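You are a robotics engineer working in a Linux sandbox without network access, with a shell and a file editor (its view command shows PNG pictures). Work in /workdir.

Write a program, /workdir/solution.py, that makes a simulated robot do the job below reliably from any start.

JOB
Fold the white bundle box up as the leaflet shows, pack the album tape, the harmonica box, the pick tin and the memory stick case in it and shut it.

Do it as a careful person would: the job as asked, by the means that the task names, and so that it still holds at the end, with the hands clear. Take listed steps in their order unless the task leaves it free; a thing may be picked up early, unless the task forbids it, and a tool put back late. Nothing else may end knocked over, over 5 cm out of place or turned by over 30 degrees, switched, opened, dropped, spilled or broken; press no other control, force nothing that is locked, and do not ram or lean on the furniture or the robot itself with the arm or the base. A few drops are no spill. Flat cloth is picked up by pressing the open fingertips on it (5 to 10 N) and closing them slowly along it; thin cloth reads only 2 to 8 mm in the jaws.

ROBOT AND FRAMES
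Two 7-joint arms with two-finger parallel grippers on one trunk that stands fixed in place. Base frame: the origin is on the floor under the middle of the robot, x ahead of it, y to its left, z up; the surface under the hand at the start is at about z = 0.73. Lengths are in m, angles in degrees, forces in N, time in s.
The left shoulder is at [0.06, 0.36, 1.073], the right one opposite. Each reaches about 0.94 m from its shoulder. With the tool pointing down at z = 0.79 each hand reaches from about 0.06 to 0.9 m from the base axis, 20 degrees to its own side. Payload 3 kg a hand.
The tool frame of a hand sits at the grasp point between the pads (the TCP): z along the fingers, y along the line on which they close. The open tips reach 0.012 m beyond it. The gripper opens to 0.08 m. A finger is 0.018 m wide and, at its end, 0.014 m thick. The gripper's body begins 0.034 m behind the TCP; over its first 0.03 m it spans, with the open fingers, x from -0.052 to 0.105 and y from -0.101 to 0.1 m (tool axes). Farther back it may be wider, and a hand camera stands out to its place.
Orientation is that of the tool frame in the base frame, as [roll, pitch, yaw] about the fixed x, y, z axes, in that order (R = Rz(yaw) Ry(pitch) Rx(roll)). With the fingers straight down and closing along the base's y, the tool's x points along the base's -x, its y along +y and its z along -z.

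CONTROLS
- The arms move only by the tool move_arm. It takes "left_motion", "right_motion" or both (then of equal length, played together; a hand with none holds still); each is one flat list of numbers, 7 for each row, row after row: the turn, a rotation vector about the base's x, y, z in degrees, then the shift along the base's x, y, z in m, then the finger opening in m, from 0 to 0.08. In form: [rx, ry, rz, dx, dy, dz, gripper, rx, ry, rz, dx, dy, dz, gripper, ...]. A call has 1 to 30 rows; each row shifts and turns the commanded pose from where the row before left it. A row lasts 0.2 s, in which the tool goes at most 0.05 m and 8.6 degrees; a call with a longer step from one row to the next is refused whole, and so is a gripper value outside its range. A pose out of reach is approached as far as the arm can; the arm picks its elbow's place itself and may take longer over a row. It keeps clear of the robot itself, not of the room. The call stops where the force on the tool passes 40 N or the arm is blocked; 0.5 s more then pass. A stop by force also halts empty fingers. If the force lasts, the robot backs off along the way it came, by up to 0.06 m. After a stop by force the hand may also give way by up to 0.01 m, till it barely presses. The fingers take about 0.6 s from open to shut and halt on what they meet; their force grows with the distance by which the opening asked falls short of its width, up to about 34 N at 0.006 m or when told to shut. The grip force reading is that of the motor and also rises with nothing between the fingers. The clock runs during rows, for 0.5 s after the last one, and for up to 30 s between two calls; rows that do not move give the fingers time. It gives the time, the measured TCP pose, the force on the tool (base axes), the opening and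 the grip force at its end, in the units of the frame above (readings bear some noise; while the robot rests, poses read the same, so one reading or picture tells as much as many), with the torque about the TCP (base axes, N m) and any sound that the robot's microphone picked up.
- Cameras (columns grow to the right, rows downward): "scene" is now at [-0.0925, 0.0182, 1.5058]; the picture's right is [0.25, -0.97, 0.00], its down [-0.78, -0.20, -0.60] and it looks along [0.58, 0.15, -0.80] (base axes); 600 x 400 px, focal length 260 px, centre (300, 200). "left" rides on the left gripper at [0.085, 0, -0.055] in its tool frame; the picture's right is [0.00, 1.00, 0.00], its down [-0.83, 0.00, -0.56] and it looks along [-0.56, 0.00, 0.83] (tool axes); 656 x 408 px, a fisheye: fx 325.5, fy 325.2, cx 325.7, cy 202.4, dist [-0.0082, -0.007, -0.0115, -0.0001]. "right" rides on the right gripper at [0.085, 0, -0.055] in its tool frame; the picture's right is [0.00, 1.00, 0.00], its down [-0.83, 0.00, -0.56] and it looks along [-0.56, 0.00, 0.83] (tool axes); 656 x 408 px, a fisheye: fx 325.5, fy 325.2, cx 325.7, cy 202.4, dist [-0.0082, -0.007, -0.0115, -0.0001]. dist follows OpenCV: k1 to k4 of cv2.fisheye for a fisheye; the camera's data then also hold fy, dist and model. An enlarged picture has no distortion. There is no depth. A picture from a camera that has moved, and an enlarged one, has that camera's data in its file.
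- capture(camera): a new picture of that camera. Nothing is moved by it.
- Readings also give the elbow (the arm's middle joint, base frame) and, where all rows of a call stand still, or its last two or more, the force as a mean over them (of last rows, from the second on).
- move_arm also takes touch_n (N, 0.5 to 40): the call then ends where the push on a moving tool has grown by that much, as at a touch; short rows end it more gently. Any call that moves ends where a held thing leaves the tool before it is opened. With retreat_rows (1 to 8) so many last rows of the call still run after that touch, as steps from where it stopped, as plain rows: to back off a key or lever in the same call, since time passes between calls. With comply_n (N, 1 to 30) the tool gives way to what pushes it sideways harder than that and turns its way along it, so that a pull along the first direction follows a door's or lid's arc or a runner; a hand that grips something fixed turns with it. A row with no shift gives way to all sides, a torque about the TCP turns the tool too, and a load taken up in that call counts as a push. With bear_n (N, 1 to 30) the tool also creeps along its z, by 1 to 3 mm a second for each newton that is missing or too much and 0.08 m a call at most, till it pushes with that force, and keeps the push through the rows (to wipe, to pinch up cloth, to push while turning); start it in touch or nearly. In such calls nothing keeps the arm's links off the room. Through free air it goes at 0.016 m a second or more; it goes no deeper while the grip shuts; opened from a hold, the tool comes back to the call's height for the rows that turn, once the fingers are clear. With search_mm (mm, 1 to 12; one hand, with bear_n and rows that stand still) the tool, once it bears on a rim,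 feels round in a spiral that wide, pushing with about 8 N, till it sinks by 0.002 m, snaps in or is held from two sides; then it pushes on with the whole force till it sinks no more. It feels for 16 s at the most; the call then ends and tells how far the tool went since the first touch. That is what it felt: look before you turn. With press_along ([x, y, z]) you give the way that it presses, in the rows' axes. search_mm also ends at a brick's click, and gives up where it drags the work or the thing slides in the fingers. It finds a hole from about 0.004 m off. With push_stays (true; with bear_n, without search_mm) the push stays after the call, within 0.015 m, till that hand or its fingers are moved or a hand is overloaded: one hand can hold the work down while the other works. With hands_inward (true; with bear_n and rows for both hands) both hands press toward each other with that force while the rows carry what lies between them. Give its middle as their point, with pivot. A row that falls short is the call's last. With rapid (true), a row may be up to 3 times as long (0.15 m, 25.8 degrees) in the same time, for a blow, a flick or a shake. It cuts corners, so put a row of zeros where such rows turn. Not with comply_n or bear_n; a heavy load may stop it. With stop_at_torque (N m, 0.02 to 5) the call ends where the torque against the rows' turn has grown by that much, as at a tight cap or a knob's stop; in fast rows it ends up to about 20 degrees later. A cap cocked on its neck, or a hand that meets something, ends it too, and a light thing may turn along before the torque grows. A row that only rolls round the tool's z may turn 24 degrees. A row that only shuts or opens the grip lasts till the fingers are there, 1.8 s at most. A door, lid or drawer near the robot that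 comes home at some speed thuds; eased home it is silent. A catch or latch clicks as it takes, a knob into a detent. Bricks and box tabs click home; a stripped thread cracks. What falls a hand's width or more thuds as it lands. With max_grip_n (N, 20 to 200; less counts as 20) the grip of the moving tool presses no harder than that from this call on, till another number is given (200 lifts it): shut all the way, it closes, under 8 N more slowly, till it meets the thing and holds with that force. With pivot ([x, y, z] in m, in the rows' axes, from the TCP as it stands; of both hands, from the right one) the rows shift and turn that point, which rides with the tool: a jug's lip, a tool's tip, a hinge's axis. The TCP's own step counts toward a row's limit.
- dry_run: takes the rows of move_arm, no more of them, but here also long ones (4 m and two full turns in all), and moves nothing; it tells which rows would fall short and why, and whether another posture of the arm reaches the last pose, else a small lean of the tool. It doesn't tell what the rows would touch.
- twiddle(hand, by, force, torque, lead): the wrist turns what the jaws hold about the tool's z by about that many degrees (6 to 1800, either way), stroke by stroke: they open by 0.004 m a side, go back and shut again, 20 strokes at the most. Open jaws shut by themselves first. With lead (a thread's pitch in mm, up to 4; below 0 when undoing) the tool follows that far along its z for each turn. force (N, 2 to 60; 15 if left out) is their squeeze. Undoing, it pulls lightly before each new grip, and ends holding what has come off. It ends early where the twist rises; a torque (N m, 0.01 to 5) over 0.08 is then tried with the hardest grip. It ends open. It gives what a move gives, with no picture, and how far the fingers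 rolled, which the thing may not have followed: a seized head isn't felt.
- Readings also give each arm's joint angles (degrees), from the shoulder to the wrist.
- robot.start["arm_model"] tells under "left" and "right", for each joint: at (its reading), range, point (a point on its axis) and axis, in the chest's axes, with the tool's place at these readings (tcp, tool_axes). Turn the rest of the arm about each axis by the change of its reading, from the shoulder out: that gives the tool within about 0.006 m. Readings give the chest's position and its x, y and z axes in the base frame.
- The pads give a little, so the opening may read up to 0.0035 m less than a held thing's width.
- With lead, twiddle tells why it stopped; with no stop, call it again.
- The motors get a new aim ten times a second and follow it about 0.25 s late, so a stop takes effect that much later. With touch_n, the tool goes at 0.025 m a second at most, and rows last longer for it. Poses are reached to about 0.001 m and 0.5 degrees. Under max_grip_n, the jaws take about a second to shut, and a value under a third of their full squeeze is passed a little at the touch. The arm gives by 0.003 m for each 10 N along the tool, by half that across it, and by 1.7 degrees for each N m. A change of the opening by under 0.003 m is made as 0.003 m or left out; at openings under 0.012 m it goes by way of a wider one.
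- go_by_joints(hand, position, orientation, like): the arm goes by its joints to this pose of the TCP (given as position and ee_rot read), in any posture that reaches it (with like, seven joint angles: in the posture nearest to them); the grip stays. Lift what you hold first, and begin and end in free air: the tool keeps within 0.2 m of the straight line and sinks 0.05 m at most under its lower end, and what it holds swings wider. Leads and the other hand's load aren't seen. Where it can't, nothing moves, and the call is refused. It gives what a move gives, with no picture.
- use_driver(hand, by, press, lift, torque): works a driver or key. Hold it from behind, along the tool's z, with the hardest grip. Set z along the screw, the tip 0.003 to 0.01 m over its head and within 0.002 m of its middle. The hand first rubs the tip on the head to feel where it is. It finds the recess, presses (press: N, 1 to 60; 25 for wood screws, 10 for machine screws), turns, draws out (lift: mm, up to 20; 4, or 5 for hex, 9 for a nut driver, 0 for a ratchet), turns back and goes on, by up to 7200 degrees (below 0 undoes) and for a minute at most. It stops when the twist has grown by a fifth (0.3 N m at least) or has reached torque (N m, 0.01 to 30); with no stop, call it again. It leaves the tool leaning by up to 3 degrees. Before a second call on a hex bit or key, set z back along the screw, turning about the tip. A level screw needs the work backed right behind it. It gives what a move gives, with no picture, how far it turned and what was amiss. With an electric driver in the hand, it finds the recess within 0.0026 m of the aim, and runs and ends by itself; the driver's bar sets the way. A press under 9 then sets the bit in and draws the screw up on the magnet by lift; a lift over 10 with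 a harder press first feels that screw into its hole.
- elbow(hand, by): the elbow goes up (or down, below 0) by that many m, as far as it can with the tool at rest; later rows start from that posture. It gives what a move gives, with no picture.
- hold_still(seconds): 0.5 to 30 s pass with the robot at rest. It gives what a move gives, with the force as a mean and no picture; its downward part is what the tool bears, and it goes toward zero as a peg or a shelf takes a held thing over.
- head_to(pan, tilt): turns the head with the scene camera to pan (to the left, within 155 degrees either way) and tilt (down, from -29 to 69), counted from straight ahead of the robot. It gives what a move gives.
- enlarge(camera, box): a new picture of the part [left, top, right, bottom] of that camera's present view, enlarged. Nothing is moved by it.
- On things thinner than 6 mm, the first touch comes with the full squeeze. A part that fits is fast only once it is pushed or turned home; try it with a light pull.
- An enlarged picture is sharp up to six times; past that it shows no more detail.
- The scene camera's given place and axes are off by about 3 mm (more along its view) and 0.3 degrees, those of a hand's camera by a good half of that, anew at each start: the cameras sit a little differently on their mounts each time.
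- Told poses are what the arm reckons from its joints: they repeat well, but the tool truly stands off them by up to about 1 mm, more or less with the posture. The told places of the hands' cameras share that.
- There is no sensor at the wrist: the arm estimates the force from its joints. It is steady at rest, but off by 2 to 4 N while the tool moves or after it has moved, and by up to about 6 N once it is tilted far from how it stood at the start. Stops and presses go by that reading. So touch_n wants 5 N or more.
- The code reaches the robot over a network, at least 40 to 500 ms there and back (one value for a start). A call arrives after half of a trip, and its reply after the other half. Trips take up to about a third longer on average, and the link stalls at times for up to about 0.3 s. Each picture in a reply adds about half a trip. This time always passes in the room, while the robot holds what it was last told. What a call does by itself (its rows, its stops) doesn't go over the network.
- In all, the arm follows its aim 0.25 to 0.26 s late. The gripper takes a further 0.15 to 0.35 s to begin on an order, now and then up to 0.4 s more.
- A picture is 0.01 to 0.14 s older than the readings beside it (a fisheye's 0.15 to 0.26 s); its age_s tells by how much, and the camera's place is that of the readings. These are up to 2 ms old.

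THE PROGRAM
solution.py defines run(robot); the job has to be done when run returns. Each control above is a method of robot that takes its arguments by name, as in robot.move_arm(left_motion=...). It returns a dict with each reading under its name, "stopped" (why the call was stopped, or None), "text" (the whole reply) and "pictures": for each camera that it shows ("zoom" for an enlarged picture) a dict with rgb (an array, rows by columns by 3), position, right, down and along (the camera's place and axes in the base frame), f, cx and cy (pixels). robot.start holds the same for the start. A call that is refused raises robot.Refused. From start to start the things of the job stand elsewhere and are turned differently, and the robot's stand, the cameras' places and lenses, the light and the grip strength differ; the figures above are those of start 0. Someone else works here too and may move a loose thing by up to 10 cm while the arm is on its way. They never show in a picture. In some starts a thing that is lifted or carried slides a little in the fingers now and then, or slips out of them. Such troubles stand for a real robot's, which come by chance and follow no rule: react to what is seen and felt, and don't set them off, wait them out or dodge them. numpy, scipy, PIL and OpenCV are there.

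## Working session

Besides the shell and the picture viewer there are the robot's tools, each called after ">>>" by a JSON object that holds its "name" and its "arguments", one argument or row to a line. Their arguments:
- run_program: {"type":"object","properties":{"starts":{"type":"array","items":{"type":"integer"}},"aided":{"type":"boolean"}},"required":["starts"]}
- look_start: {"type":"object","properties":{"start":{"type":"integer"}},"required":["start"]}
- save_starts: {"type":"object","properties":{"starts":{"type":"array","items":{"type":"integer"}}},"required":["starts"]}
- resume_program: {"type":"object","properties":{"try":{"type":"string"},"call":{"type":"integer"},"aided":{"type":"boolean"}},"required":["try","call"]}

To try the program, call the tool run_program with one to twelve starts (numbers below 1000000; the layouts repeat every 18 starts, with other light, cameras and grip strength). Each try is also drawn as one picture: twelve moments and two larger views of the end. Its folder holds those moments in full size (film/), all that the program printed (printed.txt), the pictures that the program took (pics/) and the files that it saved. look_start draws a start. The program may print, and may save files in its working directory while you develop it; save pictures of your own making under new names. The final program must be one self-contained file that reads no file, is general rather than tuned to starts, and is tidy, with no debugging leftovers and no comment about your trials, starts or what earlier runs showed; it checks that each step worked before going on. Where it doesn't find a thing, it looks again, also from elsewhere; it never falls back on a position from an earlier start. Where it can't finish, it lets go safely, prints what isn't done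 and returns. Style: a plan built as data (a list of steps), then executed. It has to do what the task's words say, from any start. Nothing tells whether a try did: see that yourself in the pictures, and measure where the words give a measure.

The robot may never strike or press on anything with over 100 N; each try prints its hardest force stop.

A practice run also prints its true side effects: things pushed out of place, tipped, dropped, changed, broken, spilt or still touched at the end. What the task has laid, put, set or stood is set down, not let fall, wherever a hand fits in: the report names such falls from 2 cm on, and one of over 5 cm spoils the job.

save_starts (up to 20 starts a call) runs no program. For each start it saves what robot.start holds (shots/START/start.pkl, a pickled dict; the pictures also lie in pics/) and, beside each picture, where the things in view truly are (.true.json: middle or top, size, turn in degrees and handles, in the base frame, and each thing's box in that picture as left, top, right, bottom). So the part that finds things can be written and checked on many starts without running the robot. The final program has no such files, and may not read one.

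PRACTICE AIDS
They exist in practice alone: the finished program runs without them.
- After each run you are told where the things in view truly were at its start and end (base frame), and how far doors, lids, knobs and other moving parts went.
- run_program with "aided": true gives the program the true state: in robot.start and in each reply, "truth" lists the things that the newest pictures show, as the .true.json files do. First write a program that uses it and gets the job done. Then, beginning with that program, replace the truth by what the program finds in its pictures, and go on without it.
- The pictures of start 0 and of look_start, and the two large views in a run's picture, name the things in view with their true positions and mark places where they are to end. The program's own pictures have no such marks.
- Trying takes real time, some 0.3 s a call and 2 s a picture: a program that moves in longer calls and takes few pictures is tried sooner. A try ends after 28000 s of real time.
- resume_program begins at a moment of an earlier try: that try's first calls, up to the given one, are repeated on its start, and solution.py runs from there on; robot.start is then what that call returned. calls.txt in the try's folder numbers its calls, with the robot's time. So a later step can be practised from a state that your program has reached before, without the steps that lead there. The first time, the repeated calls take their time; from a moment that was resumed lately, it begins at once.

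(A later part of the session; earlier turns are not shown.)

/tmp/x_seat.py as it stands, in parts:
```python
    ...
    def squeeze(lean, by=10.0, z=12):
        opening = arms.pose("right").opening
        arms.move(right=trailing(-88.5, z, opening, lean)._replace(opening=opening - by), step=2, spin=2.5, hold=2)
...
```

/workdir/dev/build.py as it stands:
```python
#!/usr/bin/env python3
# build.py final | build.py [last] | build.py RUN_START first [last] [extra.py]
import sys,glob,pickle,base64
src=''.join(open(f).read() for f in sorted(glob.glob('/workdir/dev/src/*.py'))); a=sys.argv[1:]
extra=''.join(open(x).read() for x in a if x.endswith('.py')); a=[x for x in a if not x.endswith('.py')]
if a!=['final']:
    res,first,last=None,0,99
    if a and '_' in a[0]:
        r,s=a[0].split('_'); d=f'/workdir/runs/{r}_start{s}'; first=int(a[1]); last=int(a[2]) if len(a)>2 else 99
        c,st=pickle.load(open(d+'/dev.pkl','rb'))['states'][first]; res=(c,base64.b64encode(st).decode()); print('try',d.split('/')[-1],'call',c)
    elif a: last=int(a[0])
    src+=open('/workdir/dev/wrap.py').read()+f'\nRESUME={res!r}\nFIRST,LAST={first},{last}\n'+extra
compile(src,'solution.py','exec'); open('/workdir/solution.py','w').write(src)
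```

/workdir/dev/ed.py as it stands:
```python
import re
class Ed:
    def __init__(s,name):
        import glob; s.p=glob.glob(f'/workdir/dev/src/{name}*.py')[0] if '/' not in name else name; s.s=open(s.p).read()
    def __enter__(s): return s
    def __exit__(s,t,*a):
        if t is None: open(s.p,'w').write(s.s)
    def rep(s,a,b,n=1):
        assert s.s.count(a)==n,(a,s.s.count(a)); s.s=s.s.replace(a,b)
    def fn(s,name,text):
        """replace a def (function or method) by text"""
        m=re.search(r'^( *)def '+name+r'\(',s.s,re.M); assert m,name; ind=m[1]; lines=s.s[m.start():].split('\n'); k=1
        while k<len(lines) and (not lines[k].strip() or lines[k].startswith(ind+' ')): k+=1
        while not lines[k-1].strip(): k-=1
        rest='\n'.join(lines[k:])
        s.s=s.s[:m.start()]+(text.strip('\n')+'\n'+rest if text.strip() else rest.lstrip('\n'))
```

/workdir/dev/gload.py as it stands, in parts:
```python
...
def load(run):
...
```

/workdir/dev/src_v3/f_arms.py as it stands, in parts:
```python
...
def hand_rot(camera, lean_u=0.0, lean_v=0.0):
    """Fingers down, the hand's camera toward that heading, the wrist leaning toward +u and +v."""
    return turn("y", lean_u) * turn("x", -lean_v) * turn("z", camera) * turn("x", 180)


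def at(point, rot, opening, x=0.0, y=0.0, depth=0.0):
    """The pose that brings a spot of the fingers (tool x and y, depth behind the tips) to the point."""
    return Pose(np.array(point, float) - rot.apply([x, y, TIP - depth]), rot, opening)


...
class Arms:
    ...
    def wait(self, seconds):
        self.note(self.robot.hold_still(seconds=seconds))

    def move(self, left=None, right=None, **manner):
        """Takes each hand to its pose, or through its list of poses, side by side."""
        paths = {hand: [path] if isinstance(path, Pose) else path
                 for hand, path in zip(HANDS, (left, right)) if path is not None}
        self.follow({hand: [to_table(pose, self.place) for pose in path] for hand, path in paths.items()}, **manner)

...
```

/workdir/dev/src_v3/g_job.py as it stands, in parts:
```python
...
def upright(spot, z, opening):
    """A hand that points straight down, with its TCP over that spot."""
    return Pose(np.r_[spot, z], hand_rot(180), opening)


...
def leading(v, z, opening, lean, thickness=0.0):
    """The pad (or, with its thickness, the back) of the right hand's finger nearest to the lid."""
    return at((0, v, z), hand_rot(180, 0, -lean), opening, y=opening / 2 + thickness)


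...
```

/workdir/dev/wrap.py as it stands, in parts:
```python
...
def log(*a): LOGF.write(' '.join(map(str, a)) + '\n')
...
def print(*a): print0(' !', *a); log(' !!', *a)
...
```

>>> {"name": "resume_program", "arguments": {
  "try": "126_start223",
  "call": 228,
  "aided": true
}}

```text
start 223: the program ran to its end; ended at 1315 s after 477 calls; force stops 1, the hardest at 46 N; side effects: none; picture: runs/135_start223/film.png
truly, at the start (base frame, m): white bundle box middle [0.458, 0.266, 0.731], turned -11.0 degrees; album tape middle [0.531, -0.107, 0.773], turned -95.0 degrees; white bundle box inside top [0.458, 0.268, 0.733], turned -11.0 degrees; harmonica box middle [0.441, -0.098, 0.751], turned -95.0 degrees; pick tin middle [0.361, -0.041, 0.748], turned -95.0 degrees; memory stick case middle [0.352, -0.135, 0.747], turned -95.0 degrees; box leaflet middle [0.748, 0.263, 0.863], turned -91.0 degrees; white bundle box right back ear middle [0.608, 0.351, 0.731], turned to 0.0 degrees (shut 90.0, open 0.0); white bundle box right side middle [0.587, 0.242, 0.731], turned to 0.0 degrees (shut 90.0, open 0.0); white bundle box back wall middle [0.479, 0.377, 0.731], turned to -0.0 degrees (shut 90.0, open 0.0); white bundle box right lid wing middle [0.619, 0.462, 0.731], turned to 0.0 degrees (shut 90.0, open 0.0); white bundle box lid middle [0.499, 0.482, 0.731], turned to 0.0 degrees (shut 90.0, open 0.0); white bundle box right front ear middle [0.566, 0.131, 0.731], turned to -0.0 degrees (shut 90.0, open 0.0); bundle goods board middle [0.436, -0.098, 0.742], turned -95.0 degrees; white bundle box front wall middle [0.437, 0.156, 0.731], turned to -0.0 degrees (shut 90.0, open 0.0); white bundle box left back ear middle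 [0.349, 0.401, 0.731], turned to 0.0 degrees (shut 90.0, open 0.0)
truly, at the end (base frame, m): white bundle box middle [0.415, 0.262, 0.731], turned -1.0 degrees; album tape middle [0.531, -0.107, 0.773], turned -95.0 degrees; white bundle box inside top [0.415, 0.264, 0.733], turned -1.0 degrees; harmonica box middle [0.441, -0.098, 0.751], turned -95.0 degrees; pick tin middle [0.361, -0.041, 0.748], turned -95.0 degrees; memory stick case middle [0.352, -0.135, 0.747], turned -95.0 degrees; white bundle box wall top middle [0.414, 0.179, 0.782], turned to 91.2 degrees (shut 90.0, open 0.0); white bundle box inner wall middle [0.414, 0.183, 0.757], turned to 88.0 degrees (shut 90.0, open 0.0); white bundle box front wall middle [0.413, 0.176, 0.757], turned to 89.4 degrees (shut 90.0, open 0.0); white bundle box left back ear middle [0.339, 0.345, 0.757], turned to 95.1 degrees (shut 90.0, open 0.0); white bundle box right back ear middle [0.495, 0.346, 0.757], turned to 85.0 degrees (shut 90.0, open 0.0); white bundle box back wall middle [0.418, 0.375, 0.732], turned to 0.1 degrees (shut 90.0, open 0.0); white bundle box right side middle [0.521, 0.26, 0.757], turned to 91.0 degrees (shut 90.0, open 0.0); white bundle box left side middle [0.309, 0.265, 0.757], turned to 89.4 degrees (shut 90.0, open 0.0); white bundle box lid middle [0.42, 0.482, 0.732], turned to -0.1 degrees (shut 90.0, open 0.0); white bundle box left lid wing middle [0.298, 0.488, 0.732], turned to 0.5 degrees (shut 90.0, open 0.0)
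truly, parts that move: white bundle box right back ear turns from 90 (shut) to 0 (open) degrees: 0 at the start, -3.2 to 161.6 on the way, 85 at the end; white bundle box right side turns from 90 (shut) to 0 (open) degrees: 0 at the start, 0 to 136.7 on the way, 91 at the end; white bundle box back wall turns from 90 (shut) to 0 (open) degrees: -0 at the start, -0.1 to 1.9 on the way, 0.1 at the end; white bundle box right lid wing turns from 90 (shut) to 0 (open) degrees: 0 at the start, 0 to 1.4 on the way, 0.7 at the end; white bundle box lid turns from 90 (shut) to 0 (open) degrees: 0 at the start, -0.2 to 0.1 on the way, -0.1 at the end; white bundle box right front ear turns from 90 (shut) to 0 (open) degrees: -0 at the start, -3.1 to 171.9 on the way, 89.6 at the end; white bundle box front wall turns from 90 (shut) to 0 (open) degrees: -0 at the start, -0.1 to 91 on the way, 89.4 at the end; white bundle box left back ear turns from 90 (shut) to 0 (open) degrees: 0 at the start, -14.8 to 172 on the way, 95.1 at the end
=87.5 nfe=89.6? ffe=89.6? ns=89.5 fs=90.9 [  0.  -83.8  23.1] [ 0.8 -2.1 -0.6] 22.0
press -2 -5 5 front=90.5 top=91.7 inner=87.5 nfe=89.6? ffe=89.6? ns=89.5 fs=90.9 [  0.1 -82.5  19.4] [-3.7 -7.3 18.4] 22.0
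press -2 12 0 front=89.4 top=91.5 inner=87.7 nfe=89.6? ffe=89.6? ns=89.5 fs=90.9 [ -0.1 -83.2  24.5] [ 0.2 -1.9 -1.3] 22.0
click front=90.5 top=84.8 inner=94.4 nfe=89.6? ffe=89.6? ns=89.2 fs=91.1 [  0.5 -81.6  20. ] [ -5.6 -11.6  23.2] 12.5
sq 10 12 front=89.5 top=87.6 inner=93.0 nfe=89.6? ffe=89.6? ns=89.2 fs=91.1 [  0.9 -82.8  23. ] [ 1.4 -5.7 -2.7] 9.1
sq -1.5 10 front=89.5 top=86.5 inner=92.7 nfe=89.6? ffe=89.6? ns=89.2 fs=91.1 [  1.2 -82.8  22.8] [ 2.1 -3.2 -0.1] 10.3
sq -1 -3 front=90.0 top=86.5 inner=92.6 nfe=89.6? ffe=89.6? ns=89.2 fs=91.1 [  0.3 -81.3  19.7] [-3.6 -9.8 19.2] 12.9
press 0 10 0 front=89.4 top=87.6 inner=91.6 nfe=89.6? ffe=89.6? ns=89.2 fs=91.1 [  0.6 -80.1  22.7] [-0.3 -1.1 -2.6] 21.7
press -2 -3 0 front=90.5 top=87.9 inner=91.3 nfe=89.6? ffe=89.6? ns=89.2 fs=91.1 [  0.7 -78.9  19.4] [-3.9 -3.1 17.6] 21.7
press -2 -6 0 front=90.5 top=87.9 inner=91.3 nfe=89.6? ffe=89.6? ns=89.2 fs=91.1 [  0.8 -78.7  19.4] [-5.8 -6.1 24. ] 21.7
press -6 -6 0 front=89.4 top=88.4 inner=90.8 nfe=89.6? ffe=89.6? ns=89.2 fs=91.0 [  0.7 -79.6  19.5] [-1.7  2.6 21.1] 21.7
press 3 -6 0 front=90.6 top=88.7 inner=90.5 nfe=89.6? ffe=89.6? ns=89.2 fs=91.0 [  1.1 -77.8  19.3] [ -6.8 -17.1  28.3] 21.7
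press -2 10 0 front=89.4 top=88.8 inner=90.4 nfe=89.6? ffe=89.6? ns=89.2 fs=91.0 [  0.4 -82.2  22.4] [ 0.8 -2.3 -0.1] 21.7
press -2 10 -5 front=89.4 top=88.8 inner=90.4 nfe=89.6? ffe=89.6? ns=89.2 fs=91.0 [  0.4 -81.2  22.9] [ 1.4 -2.2 -1.2] 21.7
press -2 -5 -5 front=90.6 top=91.5 inner=87.7 nfe=89.6? ffe=89.6? ns=89.4 fs=91.0 [  0.3 -79.2  19.1] [ -5.5 -12.9  23.7] 21.7
press -2 10 5 front=89.4 top=91.7 inner=87.5 nfe=89.6? ffe=89.6? ns=89.5 fs=91.0 [  0.6 -83.5  22.9] [ 1.2 -1.8 -1.4] 21.7
press -2 -5 5 front=90.5 top=91.4 inner=87.8 nfe=89.6? ffe=89.6? ns=89.5 fs=91.0 [  1.  -82.1  19.2] [-4.5 -8.6 22.4] 21.7
press -2 12 0 front=89.5 top=91.2 inner=88.0 nfe=89.6? ffe=89.6? ns=89.5 fs=91.0 [  0.6 -82.1  24.6] [-0.7 -1.2  0.1] 21.7
 ! Not done: fold the ears in and lock the front wall over them; fold the lid's wings; fold the lid's flap and raise the back wall; pack the album tape; pack the harmonica box; pack the pick tin; pack the memory stick case; shut the lid
END ns=89 fs=91 nfe=90 ffe=90 nbe=95 fbe=85 front=89 top=91 inner=88 back=0 lid=-0 nw=0 fw=1 flap=-0
```

```bash
cd /workdir/dev; python3 - <<'EOF'
from ed import Ed
with Ed('g_') as e:
    e.rep('''        for by, z in ((10, 12), (-1.5, 10), (-1, -3)):
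            squeeze(0, by, z)
        arms.wait(4)
        arms.move(right=[leading(-76, 12, 14, 0), leading(-68, 12, 30, 0), leading(-68, 90, 30, 0)], step=15)
''','''        squeeze(0)
        arms.move(right=[at((0, -84, z), hand_rot(180, 0, 4), 22) for z in (11, -5)], step=2, spin=2.5)
        arms.wait(3)
        arms.move(right=[upright((0, -83), z, 30) for z in (25, 102)], step=15)
''')
EOF
python3 build.py 126_223 17 17; for d in ../runs/12[0-9]_* ../runs/11[0-9]_*; do [ -f $d/dev.pkl ] && python3 - $d <<'EOF'
import pickle,sys,re
d=sys.argv[1]; s=pickle.load(open(d+'/dev.pkl','rb'))['states']
if 17 in s and 18 in s:
    t=open(d+'/log.txt').read(); seg=t[t.index('== 17'):]; m=re.search(r'LOOK.*',seg); print(d.split('/')[-1], s[17][0], re.findall(r'\(top[^)]*\)',m[0]))
EOF
done
```

```text
try 126_start223 call 228
121_start110 141 []
121_start112 170 []
121_start114 142 []
121_start115 142 []
121_start116 141 []
121_start23 135 []
126_start216 141 []
126_start223 228 ['(top 88/82)']
126_start226 143 ['(top 88/83)']
110_start19 160 []
110_start20 131 []
110_start23 131 []
110_start25 131 []
110_start30 138 []
115_start21 136 []
115_start24 136 []
115_start27 144 []
115_start29 152 []
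115_start31 137 []
115_start32 136 []
115_start37 136 []
115_start40 137 []
115_start43 195 []
116_start26 130 []
116_start28 138 []
116_start33 136 []
116_start34 136 []
116_start35 137 []
116_start36 136 []
116_start38 136 []
116_start41 129 []
116_start48 158 []
118_start33 136 []
```

>>> {"name": "resume_program", "arguments": {
  "try": "126_start223",
  "call": 228,
  "aided": true
}}

```text
start 223: the program ran to its end; ended at 435 s after 19 calls; force stops 1, the hardest at 46 N; side effects: none; picture: runs/136_start223/film.png
truly, at the start (base frame, m): white bundle box middle [0.458, 0.266, 0.731], turned -11.0 degrees; album tape middle [0.531, -0.107, 0.773], turned -95.0 degrees; white bundle box inside top [0.458, 0.268, 0.733], turned -11.0 degrees; harmonica box middle [0.441, -0.098, 0.751], turned -95.0 degrees; pick tin middle [0.361, -0.041, 0.748], turned -95.0 degrees; memory stick case middle [0.352, -0.135, 0.747], turned -95.0 degrees; box leaflet middle [0.748, 0.263, 0.863], turned -91.0 degrees; white bundle box right back ear middle [0.608, 0.351, 0.731], turned to 0.0 degrees (shut 90.0, open 0.0); white bundle box right side middle [0.587, 0.242, 0.731], turned to 0.0 degrees (shut 90.0, open 0.0); white bundle box back wall middle [0.479, 0.377, 0.731], turned to -0.0 degrees (shut 90.0, open 0.0); white bundle box right lid wing middle [0.619, 0.462, 0.731], turned to 0.0 degrees (shut 90.0, open 0.0); white bundle box lid middle [0.499, 0.482, 0.731], turned to 0.0 degrees (shut 90.0, open 0.0); white bundle box right front ear middle [0.566, 0.131, 0.731], turned to -0.0 degrees (shut 90.0, open 0.0); bundle goods board middle [0.436, -0.098, 0.742], turned -95.0 degrees; white bundle box front wall middle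 [0.437, 0.156, 0.731], turned to -0.0 degrees (shut 90.0, open 0.0); white bundle box left back ear middle [0.349, 0.401, 0.731], turned to 0.0 degrees (shut 90.0, open 0.0)
truly, at the end (base frame, m): white bundle box middle [0.404, 0.261, 0.731], turned 1.0 degrees; album tape middle [0.531, -0.107, 0.773], turned -95.0 degrees; white bundle box inside top [0.404, 0.263, 0.733], turned 1.0 degrees; harmonica box middle [0.441, -0.098, 0.751], turned -95.0 degrees; pick tin middle [0.361, -0.041, 0.748], turned -95.0 degrees; memory stick case middle [0.352, -0.135, 0.747], turned -95.0 degrees; white bundle box left side middle [0.298, 0.259, 0.757], turned to 90.3 degrees (shut 90.0, open 0.0); white bundle box left front ear middle [0.328, 0.176, 0.757], turned to 89.6 degrees (shut 90.0, open 0.0); white bundle box wall top middle [0.405, 0.177, 0.782], turned to 90.7 degrees (shut 90.0, open 0.0); white bundle box left back ear middle [0.325, 0.345, 0.757], turned to 86.2 degrees (shut 90.0, open 0.0); white bundle box right back ear middle [0.48, 0.347, 0.757], turned to 86.6 degrees (shut 90.0, open 0.0); white bundle box inner wall middle [0.405, 0.181, 0.757], turned to 88.5 degrees (shut 90.0, open 0.0); white bundle box front wall middle [0.405, 0.174, 0.757], turned to 89.4 degrees (shut 90.0, open 0.0); white bundle box back wall middle [0.402, 0.373, 0.732], turned to 0.0 degrees (shut 90.0, open 0.0); white bundle box lid middle [0.4, 0.48, 0.732], turned to -0.0 degrees (shut 90.0, open 0.0); white bundle box right lid wing middle [0.522, 0.485, 0.732], turned to 1.2 degrees (shut 90.0, open 0.0)
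truly, parts that move: white bundle box right back ear turns from 90 (shut) to 0 (open) degrees: 0 at the start, 0 to 90.6 on the way, 86.6 at the end; white bundle box right side turns from 90 (shut) to 0 (open) degrees: 0 at the start, 0 to 90.5 on the way, 90.5 at the end; white bundle box back wall turns from 90 (shut) to 0 (open) degrees: -0 at the start, -0 to 0.2 on the way, 0 at the end; white bundle box right lid wing turns from 90 (shut) to 0 (open) degrees: 0 at the start, 0 to 1.2 on the way, 1.2 at the end; white bundle box lid turns from 90 (shut) to 0 (open) degrees: 0 at the start, -0.1 to 0 on the way, -0 at the end; white bundle box right front ear turns from 90 (shut) to 0 (open) degrees: -0 at the start, -0 to -0 on the way, -0 at the end; white bundle box front wall turns from 90 (shut) to 0 (open) degrees: -0 at the start, -0 to 90.6 on the way, 89.4 at the end; white bundle box left back ear turns from 90 (shut) to 0 (open) degrees: 0 at the start, 0 to 89.7 on the way, 86.2 at the end
END ns=90 fs=90 nfe=90 nbe=86 fbe=87 front=89 top=91 inner=88 back=0 lid=-0 nw=1 fw=1
```

```bash
cd /workdir/dev; awk '/^== 17/,/^== 18/' ../runs/136_start223/log.txt | cut -c1-230 | tail -10; python3 build.py 126_226 17 17
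```

```text
   STRAY 236 left False [0.7 2.4 7. ] 6
   237 hold t423.9 l p[-4.  81.7 16.7] f[ 0.1 -0.8  5.4] g30.0/0 r p[  2.3 -78.5  19.3] f[-5.1 -6.1 17.6] g22.0/0 
   238 move t426.2 l p[-4.  81.6 16.7] f[-0.1 -1.5  5.4] g30.0/0 r p[  1.9 -81.1 103.7] f[-0.1 -1.3 -1.7] g30.0/0 
   STRAY 238 left False [0.8 2.4 7. ] 6
   239 move t427.9 l p[  0.7  84.2 142.4] f[-0.4 -0.5 -0.7] g30.0/0 r p[  2.4 -80.9 103.7] f[ 0.2 -2.  -1.1] g30.0/0 
   STRAY 239 left True [0.7 2.2 5.7] 1
   240 move t429.1 l p[ -0.5  82.4 136.6] f[-0.5 -0.8  0.2] g30.0/0 r p[  2.6 -80.4 104. ] f[-0.4 -1.6 -1.6] g30.0/0 
   241 move t432.2 l p[ 59.4 163.1 163.8] f[-2.  -0.4  0.3] g30.0/0 r p[-104.1  -21.9  131.7] f[ 1.1  0.4 -1.1] g30.0/0 
   STRAY 241 right False [2.3 3.1 1.7] 2
   LOOK n199-1 d0.3 1s 244 err -1.6 -1.1 yaw 0.6/1 front=90~1/89
try 126_start226 call 143
```

>>> {"name": "resume_program", "arguments": {
  "try": "126_start226",
  "call": 143,
  "aided": true
}}

```text
start 226: the program ran to its end; ended at 324 s after 18 calls; force stops 0; side effects: none; picture: runs/137_start226/film.png
truly, at the start (base frame, m): white bundle box middle [0.561, 0.186, 0.731], turned 27.0 degrees; album tape middle [0.685, -0.1, 0.773], turned -74.0 degrees; white bundle box inside top [0.56, 0.188, 0.733], turned 27.0 degrees; harmonica box middle [0.599, -0.124, 0.751], turned -74.0 degrees; pick tin middle [0.503, -0.099, 0.748], turned -74.0 degrees; memory stick case middle [0.529, -0.19, 0.747], turned -74.0 degrees; bundle goods board middle [0.594, -0.126, 0.742], turned -74.0 degrees; white bundle box right back ear middle [0.627, 0.346, 0.731], turned to 0.0 degrees (shut 90.0, open 0.0); white bundle box back wall middle [0.51, 0.286, 0.731], turned to -0.0 degrees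 (shut 90.0, open 0.0); white bundle box right side middle [0.679, 0.247, 0.731], turned to 0.0 degrees (shut 90.0, open 0.0); white bundle box right lid wing middle [0.567, 0.44, 0.731], turned to 0.0 degrees (shut 90.0, open 0.0); white bundle box lid middle [0.46, 0.381, 0.731], turned to -0.0 degrees (shut 90.0, open 0.0); white bundle box right front ear middle [0.73, 0.147, 0.731], turned to -0.0 degrees (shut 90.0, open 0.0); white bundle box front wall middle [0.613, 0.086, 0.731], turned to -0.0 degrees (shut 90.0, open 0.0); white bundle box left back ear middle [0.393, 0.225, 0.731], turned to 0.0 degrees (shut 90.0, open 0.0); box leaflet middle [0.898, 0.269, 0.863], turned -95.0 degrees
truly, at the end (base frame, m): white bundle box middle [0.549, 0.251, 0.731], turned 1.0 degrees; album tape middle [0.685, -0.1, 0.773], turned -74.0 degrees; white bundle box inside top [0.549, 0.252, 0.733], turned 1.0 degrees; harmonica box middle [0.599, -0.124, 0.751], turned -74.0 degrees; pick tin middle [0.503, -0.099, 0.748], turned -74.0 degrees; memory stick case middle [0.529, -0.19, 0.747], turned -74.0 degrees; white bundle box left side middle [0.443, 0.248, 0.757], turned to 90.6 degrees (shut 90.0, open 0.0); white bundle box wall top middle [0.551, 0.167, 0.782], turned to 91.9 degrees (shut 90.0, open 0.0); white bundle box left back ear middle [0.469, 0.334, 0.757], turned to 85.6 degrees (shut 90.0, open 0.0); white bundle box inner wall middle [0.551, 0.171, 0.757], turned to 87.3 degrees (shut 90.0, open 0.0); white bundle box right back ear middle [0.625, 0.337, 0.757], turned to 87.7 degrees (shut 90.0, open 0.0); white bundle box front wall middle [0.551, 0.164, 0.757], turned to 89.5 degrees (shut 90.0, open 0.0); white bundle box back wall middle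 [0.547, 0.363, 0.732], turned to 0.0 degrees (shut 90.0, open 0.0); white bundle box lid middle [0.544, 0.47, 0.732], turned to -0.0 degrees (shut 90.0, open 0.0); white bundle box right lid wing middle [0.666, 0.476, 0.732], turned to 0.8 degrees (shut 90.0, open 0.0); white bundle box right front ear middle [0.628, 0.169, 0.757], turned to 89.6 degrees (shut 90.0, open 0.0)
truly, parts that move: white bundle box right back ear turns from 90 (shut) to 0 (open) degrees: 0 at the start, -4.4 to 163.7 on the way, 87.7 at the end; white bundle box back wall turns from 90 (shut) to 0 (open) degrees: -0 at the start, -0 to 0.8 on the way, 0 at the end; white bundle box right side turns from 90 (shut) to 0 (open) degrees: 0 at the start, 0 to 137.5 on the way, 90.3 at the end; white bundle box right lid wing turns from 90 (shut) to 0 (open) degrees: 0 at the start, 0 to 0.9 on the way, 0.8 at the end; white bundle box lid turns from 90 (shut) to 0 (open) degrees: -0 at the start, -0.1 to -0 on the way, -0 at the end; white bundle box right front ear turns from 90 (shut) to 0 (open) degrees: -0 at the start, -4.3 to 171.2 on the way, 89.6 at the end; white bundle box front wall turns from 90 (shut) to 0 (open) degrees: -0 at the start, -0.1 to 91 on the way, 89.5 at the end; white bundle box left back ear turns from 90 (shut) to 0 (open) degrees: 0 at the start, -15.3 to 158.9 on the way, 85.6 at the end
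END ns=91 fs=90 nfe=90 ffe=90 nbe=86 fbe=88 front=90 top=92 inner=87 back=0 lid=-0 fw=1
```

```bash
cd /workdir/dev; awk '/^== 17/,/^== 18/' ../runs/136_start223/log.txt | cut -c1-250 | head -16; echo; awk '/^== 17/,/^== 18/' ../runs/137_start226/log.txt | cut -c1-250
```

```text
== 17 lock its tabs (call 228)
   229 move t406.2 l p[-4.  82.5 16.8] f[-0.9  1.8  6. ] g30.0/0 r p[  3.4 -73.8  26.5] f[-1.7 -8.9  3.4] g20.1/25 
   STRAY 229 left False [0.8 3.3 7.1] 6
   230 move t408.6 l p[-4.5 81.7 16.7] f[-1.3  0.6  7.2] g30.0/0 r p[  2.7 -78.4  27.2] f[ 2.1 -3.8 -0.9] g12.2/17 
   231 move t410.2 l p[-4.5 80.3 16.7] f[-0.9 -3.9  7.2] g30.0/0 r p[  1.3 -82.   27.2] f[-1.5  4.  -2. ] g11.8/41 
   232 move t412.1 l p[-4.6 80.  16.7] f[-0.8 -4.5  7.2] g30.0/0 r p[  0.5 -83.4  26.8] f[-0.2  3.4 -3. ] g14.4/41 
   233 move t414.4 l p[-4.1 81.3 16.7] f[-0.7 -2.1  6.4] g30.0/0 r p[  2.  -82.4  26.3] f[ 1.7 -1.4 -4.1] g12.2/41 
   234 move t416.1 l p[-4.1 81.6 16.7] f[-0.5 -1.4  5.8] g30.0/0 r p[  2.  -81.4  26.4] f[-2.8 -2.5 -1.3] g9.9/41 heard: click, click
   STRAY 234 left False [0.7 2.4 7. ] 6
   235 move t417.5 l p[-4.  81.6 16.7] f[-0.5 -1.4  6.2] g30.0/0 r p[  2.2 -81.3  26.9] f[-1.  -2.1 -1.8] g9.1/41 
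   236 move t420.2 l p[-4.1 81.6 16.7] f[ 0.1 -0.8  5.6] g30.0/0 r p[  2.2 -78.6  19.3] f[-5.4 -6.4 18.1] g22.0/0 
   STRAY 236 left False [0.7 2.4 7. ] 6
   237 hold t423.9 l p[-4.  81.7 16.7] f[ 0.1 -0.8  5.4] g30.0/0 r p[  2.3 -78.5  19.3] f[-5.1 -6.1 17.6] g22.0/0 
   238 move t426.2 l p[-4.  81.6 16.7] f[-0.1 -1.5  5.4] g30.0/0 r p[  1.9 -81.1 103.7] f[-0.1 -1.3 -1.7] g30.0/0 
   STRAY 238 left False [0.8 2.4 7. ] 6
   239 move t427.9 l p[  0.7  84.2 142.4] f[-0.4 -0.5 -0.7] g30.0/0 r p[  2.4 -80.9 103.7] f[ 0.2 -2.  -1.1] g30.0/0 

== 17 lock its tabs (call 143)
   144 move t291.9 l p[-2.2 80.7 16.3] f[-1.6  2.8 18.3] g30.1/0 r p[  2.3 -77.1  27.4] f[-5.6 -8.7 11.5] g21.6/24 
   145 move t293.9 l p[-2.1 81.  16.3] f[-1.9  3.5 18.6] g30.1/0 r p[  2.5 -81.4  27.9] f[-2.9 -5.5  6.5] g14.4/14 
   146 move t295.9 l p[-2.1 80.5 16.4] f[-0.1  3.7 19.2] g30.1/0 r p[  2.1 -84.2  28.1] f[2.1 2.6 5. ] g11.5/40 
   147 move t298.0 l p[-2.  79.1 16.4] f[-0.4  0.7 18.8] g30.1/0 r p[  1.2 -85.9  27.4] f[1.  5.1 3.5] g14.2/44 
   148 move t300.4 l p[-2.  79.  16.3] f[-2.2  0.6 19. ] g30.1/1 r p[  1.  -85.6  26.6] f[-3.7 -1.5  5. ] g11.7/40 
   149 move t302.3 l p[-2.  79.  16.3] f[-2.   0.5 18.6] g30.1/0 r p[  1.  -85.2  26.1] f[-4.3 -1.8  3.1] g9.7/32 heard: click, click
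   150 move t304.5 l p[-1.9 79.1 16.3] f[-1.4  0.5 18.4] g30.1/0 r p[  1.4 -84.7  25.7] f[-4.1 -3.4  4.8] g9.2/44 
   151 move t307.8 l p[-1.9 79.1 16.3] f[-0.5  0.9 17.4] g30.1/0 r p[  1.3 -80.9  19.1] f[-6.8 -4.5 23.9] g22.1/0 
   152 hold t311.7 l p[-1.8 79.1 16.3] f[-0.4  0.9 17.7] g30.1/0 r p[  1.4 -80.8  19.1] f[-6.1 -4.3 23.6] g22.1/0 
   153 move t314.1 l p[-1.8 79.1 16.3] f[-1.7  0.7 19.1] g30.1/0 r p[  0.5 -82.8 102.3] f[-2.7  0.9  0.9] g30.1/0 
   154 move t316.2 l p[  0.3  81.4 135.4] f[-0.8 -1.1 -0.2] g30.1/0 r p[  0.8 -82.8 101.3] f[-2.  -0.4  1.3] g30.1/0 
   155 move t319.5 l p[ 60.7 162.4 164.1] f[-1.4 -1.3  0.9] g30.1/0 r p[-106.5  -24.7  129.1] f[-2.4  0.7  0.4] g30.1/0 
   LOOK n299-0 d0.2 1s 158 err -0.5 -0.2 yaw 0.9/1 front=91~1/90 (inner 92/87)
```

```bash
cd /workdir/dev; python3 build.py final; python3 - <<'EOF'
import ast,re,collections
src=open('/workdir/solution.py').read(); t=ast.parse(src)
words=collections.Counter(re.findall(r'[A-Za-z_]\w*',src))
defs=set()
for n in ast.walk(t):
    if isinstance(n,(ast.FunctionDef,ast.ClassDef)): defs.add(n.name)
    elif isinstance(n,(ast.Import,ast.ImportFrom)): defs|={(a.asname or a.name).split('.')[0] for a in n.names}
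    elif isinstance(n,ast.Name) and isinstance(n.ctx,ast.Store): defs.add(n.id)
print('once only:',[d for d in defs if words[d]==1])
for f in ast.walk(t):
    if isinstance(f,ast.FunctionDef):
        used={n.id for n in ast.walk(f) if isinstance(n,ast.Name) and isinstance(n.ctx,ast.Load)}
        st={n.id for n in ast.walk(f) if isinstance(n,ast.Name) and isinstance(n.ctx,ast.Store)}|{a.arg for a in f.args.args}
        u=st-used-{'_','self'}
        if u: print(f.name,u)
print('triple blanks',len(re.findall(r'\n\n\n\n',src)),'long',sum(len(l)>120 for l in src.split('\n')))
print([ (i+1,l.strip()) for i,l in enumerate(src.split('\n')) if re.search(r'\b(open\(|truth|start \d|trial|debug|TODO)',l)])
EOF
cat src/a_head.py src/b_box.py
```

```text
once only: []
triple blanks 0 long 0
[]
"""Folds the bundle box from its flat blank, packs four things in it and shuts it.

Lengths are in mm and angles in degrees; heights count from the table top. The box's frame has
its origin in the middle of the floor panel, u across the box (away from the robot) and v toward
the lid (to the robot's left). "Far" is the side at +u, "near" the side at -u.
"""
import re
import time
from collections import Counter, namedtuple
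from contextlib import suppress

import cv2
import numpy as np
from scipy import ndimage
from scipy.spatial.transform import Rotation

TABLE_Z = 730.0


class Trouble(Exception):
    """A step broke off on its way."""


class Unfinished(Trouble):
    """A step ran to its end, but did not bring about what it should."""


def sin(angle):
    return np.sin(np.radians(angle))


def cos(angle):
    return np.cos(np.radians(angle))


def turn(axis, angle):
    return Rotation.from_euler(axis, angle, degrees=True)


def unit(vectors):
    return vectors / (np.linalg.norm(vectors, axis=-1, keepdims=True) + 1e-9)


def dot(a, b):
    return (a * b).sum(-1)


# ---------------------------------------------------------------- the box

CARD = 3.0
FAR, NEAR = 1, -1
SIDE_NAME = {FAR: "far", NEAR: "near"}


class Panel:
    """A convex piece of the flat blank. Its outline starts with its hinge to the parent."""

    def __init__(self, parent, outline, creases=()):
        self.parent = parent
        corners = np.c_[np.array(outline, float), np.full(len(outline), CARD / 2)]
        edges = np.roll(corners, -1, 0) - corners
        outward = unit(np.cross(edges, [0, 0, 1]))
        outward *= np.sign(dot(outward, corners - corners.mean(0)))[:, None]
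        self.hinge, self.axis = corners[0], np.cross([0, 0, 1], outward[0])
        self.normals = np.vstack([outward, [0, 0, 1], [0, 0, -1]])
        self.offsets = np.r_[dot(outward, corners), CARD, 0]
        marks = []
        for i, edge in enumerate(edges):
            count = int(np.linalg.norm(edge) // 8)
            marks += [(corners[i] + edge * (k + 0.5) / count, unit(edge), outward[i],
                       i > 0 and i not in creases) for k in range(count)]
        self.marks, self.along, self.outward, self.cut = map(np.array, zip(*marks))


def band(v0, half0, v1, half1):
    return [(-half0, v0), (half0, v0), (half1, v1), (-half1, v1)]


def make_panels():
    panels = {
        "floor": Panel(None, band(-86.5, 106.5, 86.5, 106.5), (1, 2, 3)),
        "front": Panel("floor", band(-86.5, 106.5, -137.4, 106.5), (2,)),
        "top": Panel("front", band(-137.4, 104, -144.5, 104), (2,)),
        "inner": Panel("top", band(-144.5, 103.5, -193.2, 100.5)),
        "back": Panel("floor", band(86.5, 106.5, 137.5, 106.5), (2,)),
        "lid": Panel("back", band(137.5, 102, 300.5, 102), (1, 2, 3)),
        "flap": Panel("lid", band(300.5, 97, 343.5, 85)),
    }
    side = np.array([(106.5, -83.3), (106.5, 83.3), (157.5, 83.3), (157.5, -83.3)])
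    ear = np.array([(109.5, 83.3), (155.5, 83.3), (155.5, 123), (145.5, 142.5), (109.5, 142.5)])
    wing = np.array([(102, 144), (102, 293), (144.5, 283), (144.5, 200), (137, 170), (120, 147)])
    for sign, name in SIDE_NAME.items():
        panels[f"{name} side"] = Panel("floor", side * (sign, 1), (1, 3))
        panels[f"{name} back ear"] = Panel(f"{name} side", ear * (sign, 1))
        panels[f"{name} front ear"] = Panel(f"{name} side", ear * (sign, -1))
        panels[f"{name} wing"] = Panel("lid", wing * (sign, 1))
    return panels


PANELS = make_panels()


def placed_panels(state):
    """Turn and shift of each panel, for a state that holds x, y, yaw and the creases' angles."""
    placed = {None: (turn("z", state["yaw"]).as_matrix(), np.array([state["x"], state["y"], 0]))}
    for name, panel in PANELS.items():
        rot, shift = placed[panel.parent]
        fold = cv2.Rodrigues(panel.axis * np.radians(state.get(name, 0.0)))[0]
        placed[name] = (rot @ fold, shift + rot @ (panel.hinge - fold @ panel.hinge))
    return placed


def edge_marks(placed):
    """Points along all panels' edges, with the directions along, outward and up from the card."""
    parts = []
    for name, panel in PANELS.items():
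        rot, shift = placed[name]
        parts.append((panel.marks @ rot.T + shift, panel.along @ rot.T, panel.outward @ rot.T,
                      np.tile(rot[:, 2], (len(panel.marks), 1)), panel.cut))
    return [np.concatenate(part) for part in zip(*parts)]


def first_hits(placed, eye, points):
    """Where the rays from the eye first meet the box; 1 is at the points, inf is nowhere."""
    first = np.full(len(points), np.inf)
    for name, panel in PANELS.items():
        rot, shift = placed[name]
        normals = panel.normals @ rot.T
        rate = (points - eye) @ normals.T + 1e-9
        reach = (panel.offsets - normals @ (eye - shift)) / rate
        enter = np.where(rate < 0, reach, 0).max(1)
        leave = np.where(rate > 0, reach, np.inf).min(1)
        first = np.where(enter < leave, np.minimum(first, enter), first)
    return first
```

```bash
cd /workdir/dev; python3 build.py
```

```text
(no output)
```

>>> {"name": "run_program", "arguments": {
  "starts": [246,228,239],
  "aided": true
}}

```text
start 246: the program ran to its end; ended at 813 s after 406 calls; force stops 2, the hardest at 40 N; side effects: none; picture: runs/138_start246/film.png
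truly, at the start (base frame, m): white bundle box middle [0.576, 0.251, 0.731], turned 30.0 degrees; album tape middle [0.553, -0.226, 0.773], turned -174.0 degrees; white bundle box inside top [0.575, 0.253, 0.733], turned 30.0 degrees; harmonica box middle [0.543, -0.136, 0.751], turned -174.0 degrees; pick tin middle [0.585, -0.047, 0.748], turned -174.0 degrees; memory stick case middle [0.49, -0.056, 0.747], turned -174.0 degrees; white bundle box back wall middle [0.52, 0.348, 0.731], turned to -0.0 degrees (shut 90.0, open 0.0); bundle goods board middle [0.543, -0.131, 0.742], turned -174.0 degrees; white bundle box left back ear middle [0.406, 0.282, 0.731], turned to 0.0 degrees (shut 90.0, open 0.0); white bundle box left side middle [0.461, 0.185, 0.731], turned to 0.0 degrees (shut 90.0, open 0.0); white bundle box lid middle [0.467, 0.441, 0.731], turned to -0.0 degrees (shut 90.0, open 0.0); white bundle box left lid wing middle [0.359, 0.383, 0.731], turned to 0.0 degrees (shut 90.0, open 0.0); white bundle box right back ear middle [0.635, 0.414, 0.731], turned to 0.0 degrees (shut 90.0, open 0.0); white bundle box right side middle [0.69, 0.317, 0.731], turned to 0.0 degrees (shut 90.0, open 0.0); white bundle box front wall middle [0.632, 0.154, 0.731], turned to -0.0 degrees (shut 90.0, open 0.0); white bundle box right lid wing middle [0.57, 0.505, 0.731], turned to 0.0 degrees (shut 90.0, open 0.0)
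truly, at the end (base frame, m): white bundle box middle [0.536, 0.152, 0.731], turned 5.0 degrees; white bundle box wall top middle [0.544, 0.068, 0.782], turned to 90.6 degrees (shut 90.0, open 0.0); white bundle box lid middle [0.536, 0.159, 0.78], turned to 94.0 degrees (shut 90.0, open 0.0); white bundle box back wall middle [0.529, 0.239, 0.757], turned to 87.7 degrees (shut 90.0, open 0.0); white bundle box front wall middle [0.544, 0.065, 0.757], turned to 89.4 degrees (shut 90.0, open 0.0); white bundle box inner wall middle [0.543, 0.072, 0.757], turned to 88.6 degrees (shut 90.0, open 0.0); white bundle box lid flap middle [0.543, 0.077, 0.757], turned to 85.8 degrees (shut 90.0, open 0.0); white bundle box left back ear middle [0.452, 0.228, 0.757], turned to 89.5 degrees (shut 90.0, open 0.0); white bundle box left front ear middle [0.467, 0.062, 0.757], turned to 89.6 degrees (shut 90.0, open 0.0); bundle goods board middle [0.543, -0.13, 0.742], turned -174.0 degrees; white bundle box left lid wing middle [0.434, 0.147, 0.76], turned to 89.4 degrees (shut 90.0, open 0.0); white bundle box right side middle [0.643, 0.161, 0.757], turned to 89.5 degrees (shut 90.0, open 0.0); white bundle box left side middle [0.43, 0.142, 0.757], turned to 90.1 degrees (shut 90.0, open 0.0); box leaflet middle [0.871, 0.269, 0.863], turned -91.0 degrees
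truly, parts that move: white bundle box back wall turns from 90 (shut) to 0 (open) degrees: -0 at the start, -0.3 to 90.5 on the way, 87.7 at the end; white bundle box left back ear turns from 90 (shut) to 0 (open) degrees: 0 at the start, -12.7 to 159.7 on the way, 89.5 at the end; white bundle box left side turns from 90 (shut) to 0 (open) degrees: 0 at the start, -1.2 to 142 on the way, 90.1 at the end; white bundle box lid turns from 90 (shut) to 0 (open) degrees: -0 at the start, -0.7 to 94 on the way, 94 at the end; white bundle box left lid wing turns from 90 (shut) to 0 (open) degrees: 0 at the start, -1.8 to 153.9 on the way, 89.4 at the end; white bundle box right back ear turns from 90 (shut) to 0 (open) degrees: 0 at the start, -5.1 to 162.6 on the way, 89.5 at the end; white bundle box right side turns from 90 (shut) to 0 (open) degrees: 0 at the start, 0 to 137.9 on the way, 89.5 at the end; white bundle box front wall turns from 90 (shut) to 0 (open) degrees: -0 at the start, -0.1 to 91.1 on the way, 89.4 at the end
 ! hold the sides upright: the sides are not upright
 ! hold the sides upright: the sides are not upright
 ! hold the sides upright: the sides are not upright
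12 TROUBLE at call 144
 ! fold the ears in and lock the front wall over them: could not hold the sides upright
 ! The box is folded, packed and shut.
END ns=90 fs=90 nfe=90 ffe=90 nbe=90 fbe=90 front=89 top=91 inner=89 back=88 lid=94 nw=89 fw=98 flap=86

start 228: the program ran to its end; ended at 1903 s after 1000 calls; force stops 0; side effects: none; picture: runs/138_start228/film.png
truly, at the start (base frame, m): white bundle box middle [0.576, 0.251, 0.731], turned 30.0 degrees; album tape middle [0.553, -0.226, 0.773], turned -174.0 degrees; white bundle box inside top [0.575, 0.253, 0.733], turned 30.0 degrees; harmonica box middle [0.543, -0.136, 0.751], turned -174.0 degrees; pick tin middle [0.585, -0.047, 0.748], turned -174.0 degrees; memory stick case middle [0.49, -0.056, 0.747], turned -174.0 degrees; bundle goods board middle [0.543, -0.131, 0.742], turned -174.0 degrees; white bundle box left back ear middle [0.406, 0.282, 0.731], turned to 0.0 degrees (shut 90.0, open 0.0); white bundle box back wall middle [0.52, 0.348, 0.731], turned to -0.0 degrees (shut 90.0, open 0.0); white bundle box left side middle [0.461, 0.185, 0.731], turned to 0.0 degrees (shut 90.0, open 0.0); white bundle box left lid wing middle [0.359, 0.383, 0.731], turned to 0.0 degrees (shut 90.0, open 0.0); white bundle box lid middle [0.467, 0.441, 0.731], turned to -0.0 degrees (shut 90.0, open 0.0); white bundle box right back ear middle [0.635, 0.414, 0.731], turned to 0.0 degrees (shut 90.0, open 0.0); white bundle box left front ear middle [0.518, 0.088, 0.731], turned to -0.0 degrees (shut 90.0, open 0.0); white bundle box front wall middle [0.632, 0.154, 0.731], turned to -0.0 degrees (shut 90.0, open 0.0); white bundle box right side middle [0.69, 0.317, 0.731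], turned to 0.0 degrees (shut 90.0, open 0.0)
truly, at the end (base frame, m): white bundle box middle [0.54, 0.267, 0.731], turned 4.0 degrees; album tape middle [0.553, -0.226, 0.773], turned -174.0 degrees; white bundle box inside top [0.54, 0.269, 0.733], turned 4.0 degrees; harmonica box middle [0.543, -0.136, 0.751], turned -174.0 degrees; pick tin middle [0.585, -0.047, 0.748], turned -174.0 degrees; memory stick case middle [0.49, -0.056, 0.747], turned -174.0 degrees; white bundle box right back ear middle [0.618, 0.357, 0.762], turned to 87.0 degrees (shut 90.0, open 0.0); white bundle box left back ear middle [0.453, 0.348, 0.76], turned to 84.6 degrees (shut 90.0, open 0.0); white bundle box right front ear middle [0.628, 0.188, 0.762], turned to 87.3 degrees (shut 90.0, open 0.0); white bundle box left front ear middle [0.465, 0.179, 0.76], turned to 90.2 degrees (shut 90.0, open 0.0); white bundle box inner wall middle [0.55, 0.103, 0.753], turned to 10.4 degrees (shut 90.0, open 0.0); white bundle box front wall middle [0.547, 0.155, 0.734], turned to 5.7 degrees (shut 90.0, open 0.0); white bundle box back wall middle [0.533, 0.379, 0.732], turned to 0.0 degrees (shut 90.0, open 0.0); white bundle box wall top middle [0.549, 0.127, 0.738], turned to 17.0 degrees (shut 90.0, open 0.0); white bundle box left side middle [0.431, 0.26, 0.757], turned to 82.8 degrees (shut 90.0, open 0.0); white bundle box right side middle [0.651, 0.274, 0.757], turned to 79.7 degrees (shut 90.0, open 0.0)
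truly, parts that move: white bundle box left back ear turns from 90 (shut) to 0 (open) degrees: 0 at the start, -12.1 to 158.2 on the way, 84.6 at the end; white bundle box back wall turns from 90 (shut) to 0 (open) degrees: -0 at the start, -0 to 0.6 on the way, 0 at the end; white bundle box left side turns from 90 (shut) to 0 (open) degrees: 0 at the start, -0.1 to 141.7 on the way, 82.8 at the end; white bundle box left lid wing turns from 90 (shut) to 0 (open) degrees: 0 at the start, 0 to 0.2 on the way, 0 at the end; white bundle box lid turns from 90 (shut) to 0 (open) degrees: -0 at the start, -0.1 to -0 on the way, -0.1 at the end; white bundle box right back ear turns from 90 (shut) to 0 (open) degrees: 0 at the start, -2.9 to 163 on the way, 87 at the end; white bundle box left front ear turns from 90 (shut) to 0 (open) degrees: -0 at the start, -11.9 to 172 on the way, 90.2 at the end; white bundle box front wall turns from 90 (shut) to 0 (open) degrees: -0 at the start, -0.1 to 34 on the way, 5.7 at the end
 ! lock its tabs: the tabs do not click home
 ! lock its tabs: the tabs do not click home
 ! lock its tabs: the tabs do not click home
17 TROUBLE at call 332
 ! fold the ears in and lock the front wall over them: could not lock its tabs
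 ! lock its tabs: the tabs do not click home
 ! lock its tabs: the tabs do not click home
 ! lock its tabs: the tabs do not click home
17 TROUBLE at call 553
 ! fold the ears in and lock the front wall over them: could not lock its tabs
 ! lock its tabs: the tabs do not click home
 ! lock its tabs: the tabs do not click home
 ! lock its tabs: the tabs do not click home
17 TROUBLE at call 774
 ! fold the ears in and lock the front wall over them: could not lock its tabs
 ! lock its tabs: the tabs do not click home
 ! lock its tabs: the tabs do not click home
 ! lock its tabs: the tabs do not click home
17 TROUBLE at call 995
 ! fold the ears in and lock the front wall over them: could not lock its tabs
 ! Not done: fold the ears in and lock the front wall over them; fold the lid's wings; fold the lid's flap and raise the back wall; pack the album tape; pack the harmonica box; pack the pick tin; pack the memory stick case; shut the lid
END ns=83 fs=80 nfe=90 ffe=87 nbe=85 fbe=87 front=6 top=17 inner=10 back=0 lid=-0 nw=0 fw=0 flap=0

start 239: the program ran to its end; ended at 698 s after 340 calls; force stops 0; side effects: none; picture: runs/138_start239/film.png
truly, at the start (base frame, m): white bundle box middle [0.489, 0.069, 0.731], turned 6.0 degrees; album tape middle [0.409, -0.286, 0.773], turned 107.0 degrees; white bundle box inside top [0.489, 0.07, 0.733], turned 6.0 degrees; harmonica box middle [0.496, -0.26, 0.751], turned 107.0 degrees; pick tin middle [0.591, -0.283, 0.748], turned 107.0 degrees; memory stick case middle [0.564, -0.192, 0.747], turned 107.0 degrees; box leaflet middle [0.803, 0.11, 0.863], turned -90.0 degrees; white bundle box right side middle [0.62, 0.083, 0.731], turned to 0.0 degrees (shut 90.0, open 0.0); white bundle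 box right back ear middle [0.608, 0.194, 0.731], turned to 0.0 degrees (shut 90.0, open 0.0); white bundle box back wall middle [0.477, 0.18, 0.731], turned to -0.0 degrees (shut 90.0, open 0.0); white bundle box right front ear middle [0.633, -0.029, 0.731], turned to -0.0 degrees (shut 90.0, open 0.0); white bundle box right lid wing middle [0.586, 0.303, 0.731], turned to 0.0 degrees (shut 90.0, open 0.0); white bundle box front wall middle [0.501, -0.043, 0.731], turned to -0.0 degrees (shut 90.0, open 0.0); white bundle box lid middle [0.465, 0.287, 0.731], turned to 0.0 degrees (shut 90.0, open 0.0); white bundle box wall top middle [0.505, -0.072, 0.731], turned to -0.0 degrees (shut 90.0, open 0.0); bundle goods board middle [0.5, -0.258, 0.742], turned 107.0 degrees
truly, at the end (base frame, m): white bundle box middle [0.514, -0.006, 0.731], turned 6.0 degrees; white bundle box wall top middle [0.522, -0.089, 0.782], turned to 92.2 degrees (shut 90.0, open 0.0); white bundle box lid middle [0.513, 0.001, 0.779], turned to 94.5 degrees (shut 90.0, open 0.0); white bundle box back wall middle [0.505, 0.081, 0.757], turned to 87.7 degrees (shut 90.0, open 0.0); white bundle box front wall middle [0.522, -0.092, 0.757], turned to 89.5 degrees (shut 90.0, open 0.0); white bundle box inner wall middle [0.522, -0.085, 0.757], turned to 87.0 degrees (shut 90.0, open 0.0); white bundle box left back ear middle [0.428, 0.069, 0.757], turned to 89.5 degrees (shut 90.0, open 0.0); white bundle box lid flap middle [0.521, -0.081, 0.755], turned to 85.2 degrees (shut 90.0, open 0.0); bundle goods board middle [0.5, -0.258, 0.742], turned 107.0 degrees; white bundle box left front ear middle [0.445, -0.097, 0.757], turned to 89.6 degrees (shut 90.0, open 0.0); white bundle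 box left lid wing middle [0.413, -0.011, 0.759], turned to 92.0 degrees (shut 90.0, open 0.0); white bundle box right side middle [0.62, 0.005, 0.757], turned to 89.6 degrees (shut 90.0, open 0.0); white bundle box left side middle [0.408, -0.016, 0.757], turned to 89.9 degrees (shut 90.0, open 0.0); box leaflet middle [0.803, 0.11, 0.863], turned -90.0 degrees
truly, parts that move: white bundle box right side turns from 90 (shut) to 0 (open) degrees: 0 at the start, 0 to 136.6 on the way, 89.6 at the end; white bundle box right back ear turns from 90 (shut) to 0 (open) degrees: 0 at the start, -3 to 164.9 on the way, 89.5 at the end; white bundle box back wall turns from 90 (shut) to 0 (open) degrees: -0 at the start, -0.1 to 90.5 on the way, 87.7 at the end; white bundle box right front ear turns from 90 (shut) to 0 (open) degrees: -0 at the start, -3 to 172 on the way, 89.6 at the end; white bundle box right lid wing turns from 90 (shut) to 0 (open) degrees: 0 at the start, 0 to 167.3 on the way, 97.6 at the end; white bundle box front wall turns from 90 (shut) to 0 (open) degrees: -0 at the start, -0.1 to 91.1 on the way, 89.5 at the end; white bundle box lid turns from 90 (shut) to 0 (open) degrees: 0 at the start, -0.7 to 94.5 on the way, 94.5 at the end; white bundle box wall top turns from 90 (shut) to 0 (open) degrees: -0 at the start, -0 to 92.8 on the way, 92.2 at the end
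 ! The box is folded, packed and shut.
END ns=90 fs=90 nfe=90 ffe=90 nbe=90 fbe=90 front=90 top=92 inner=87 back=88 lid=94 nw=92 fw=98 flap=85
```

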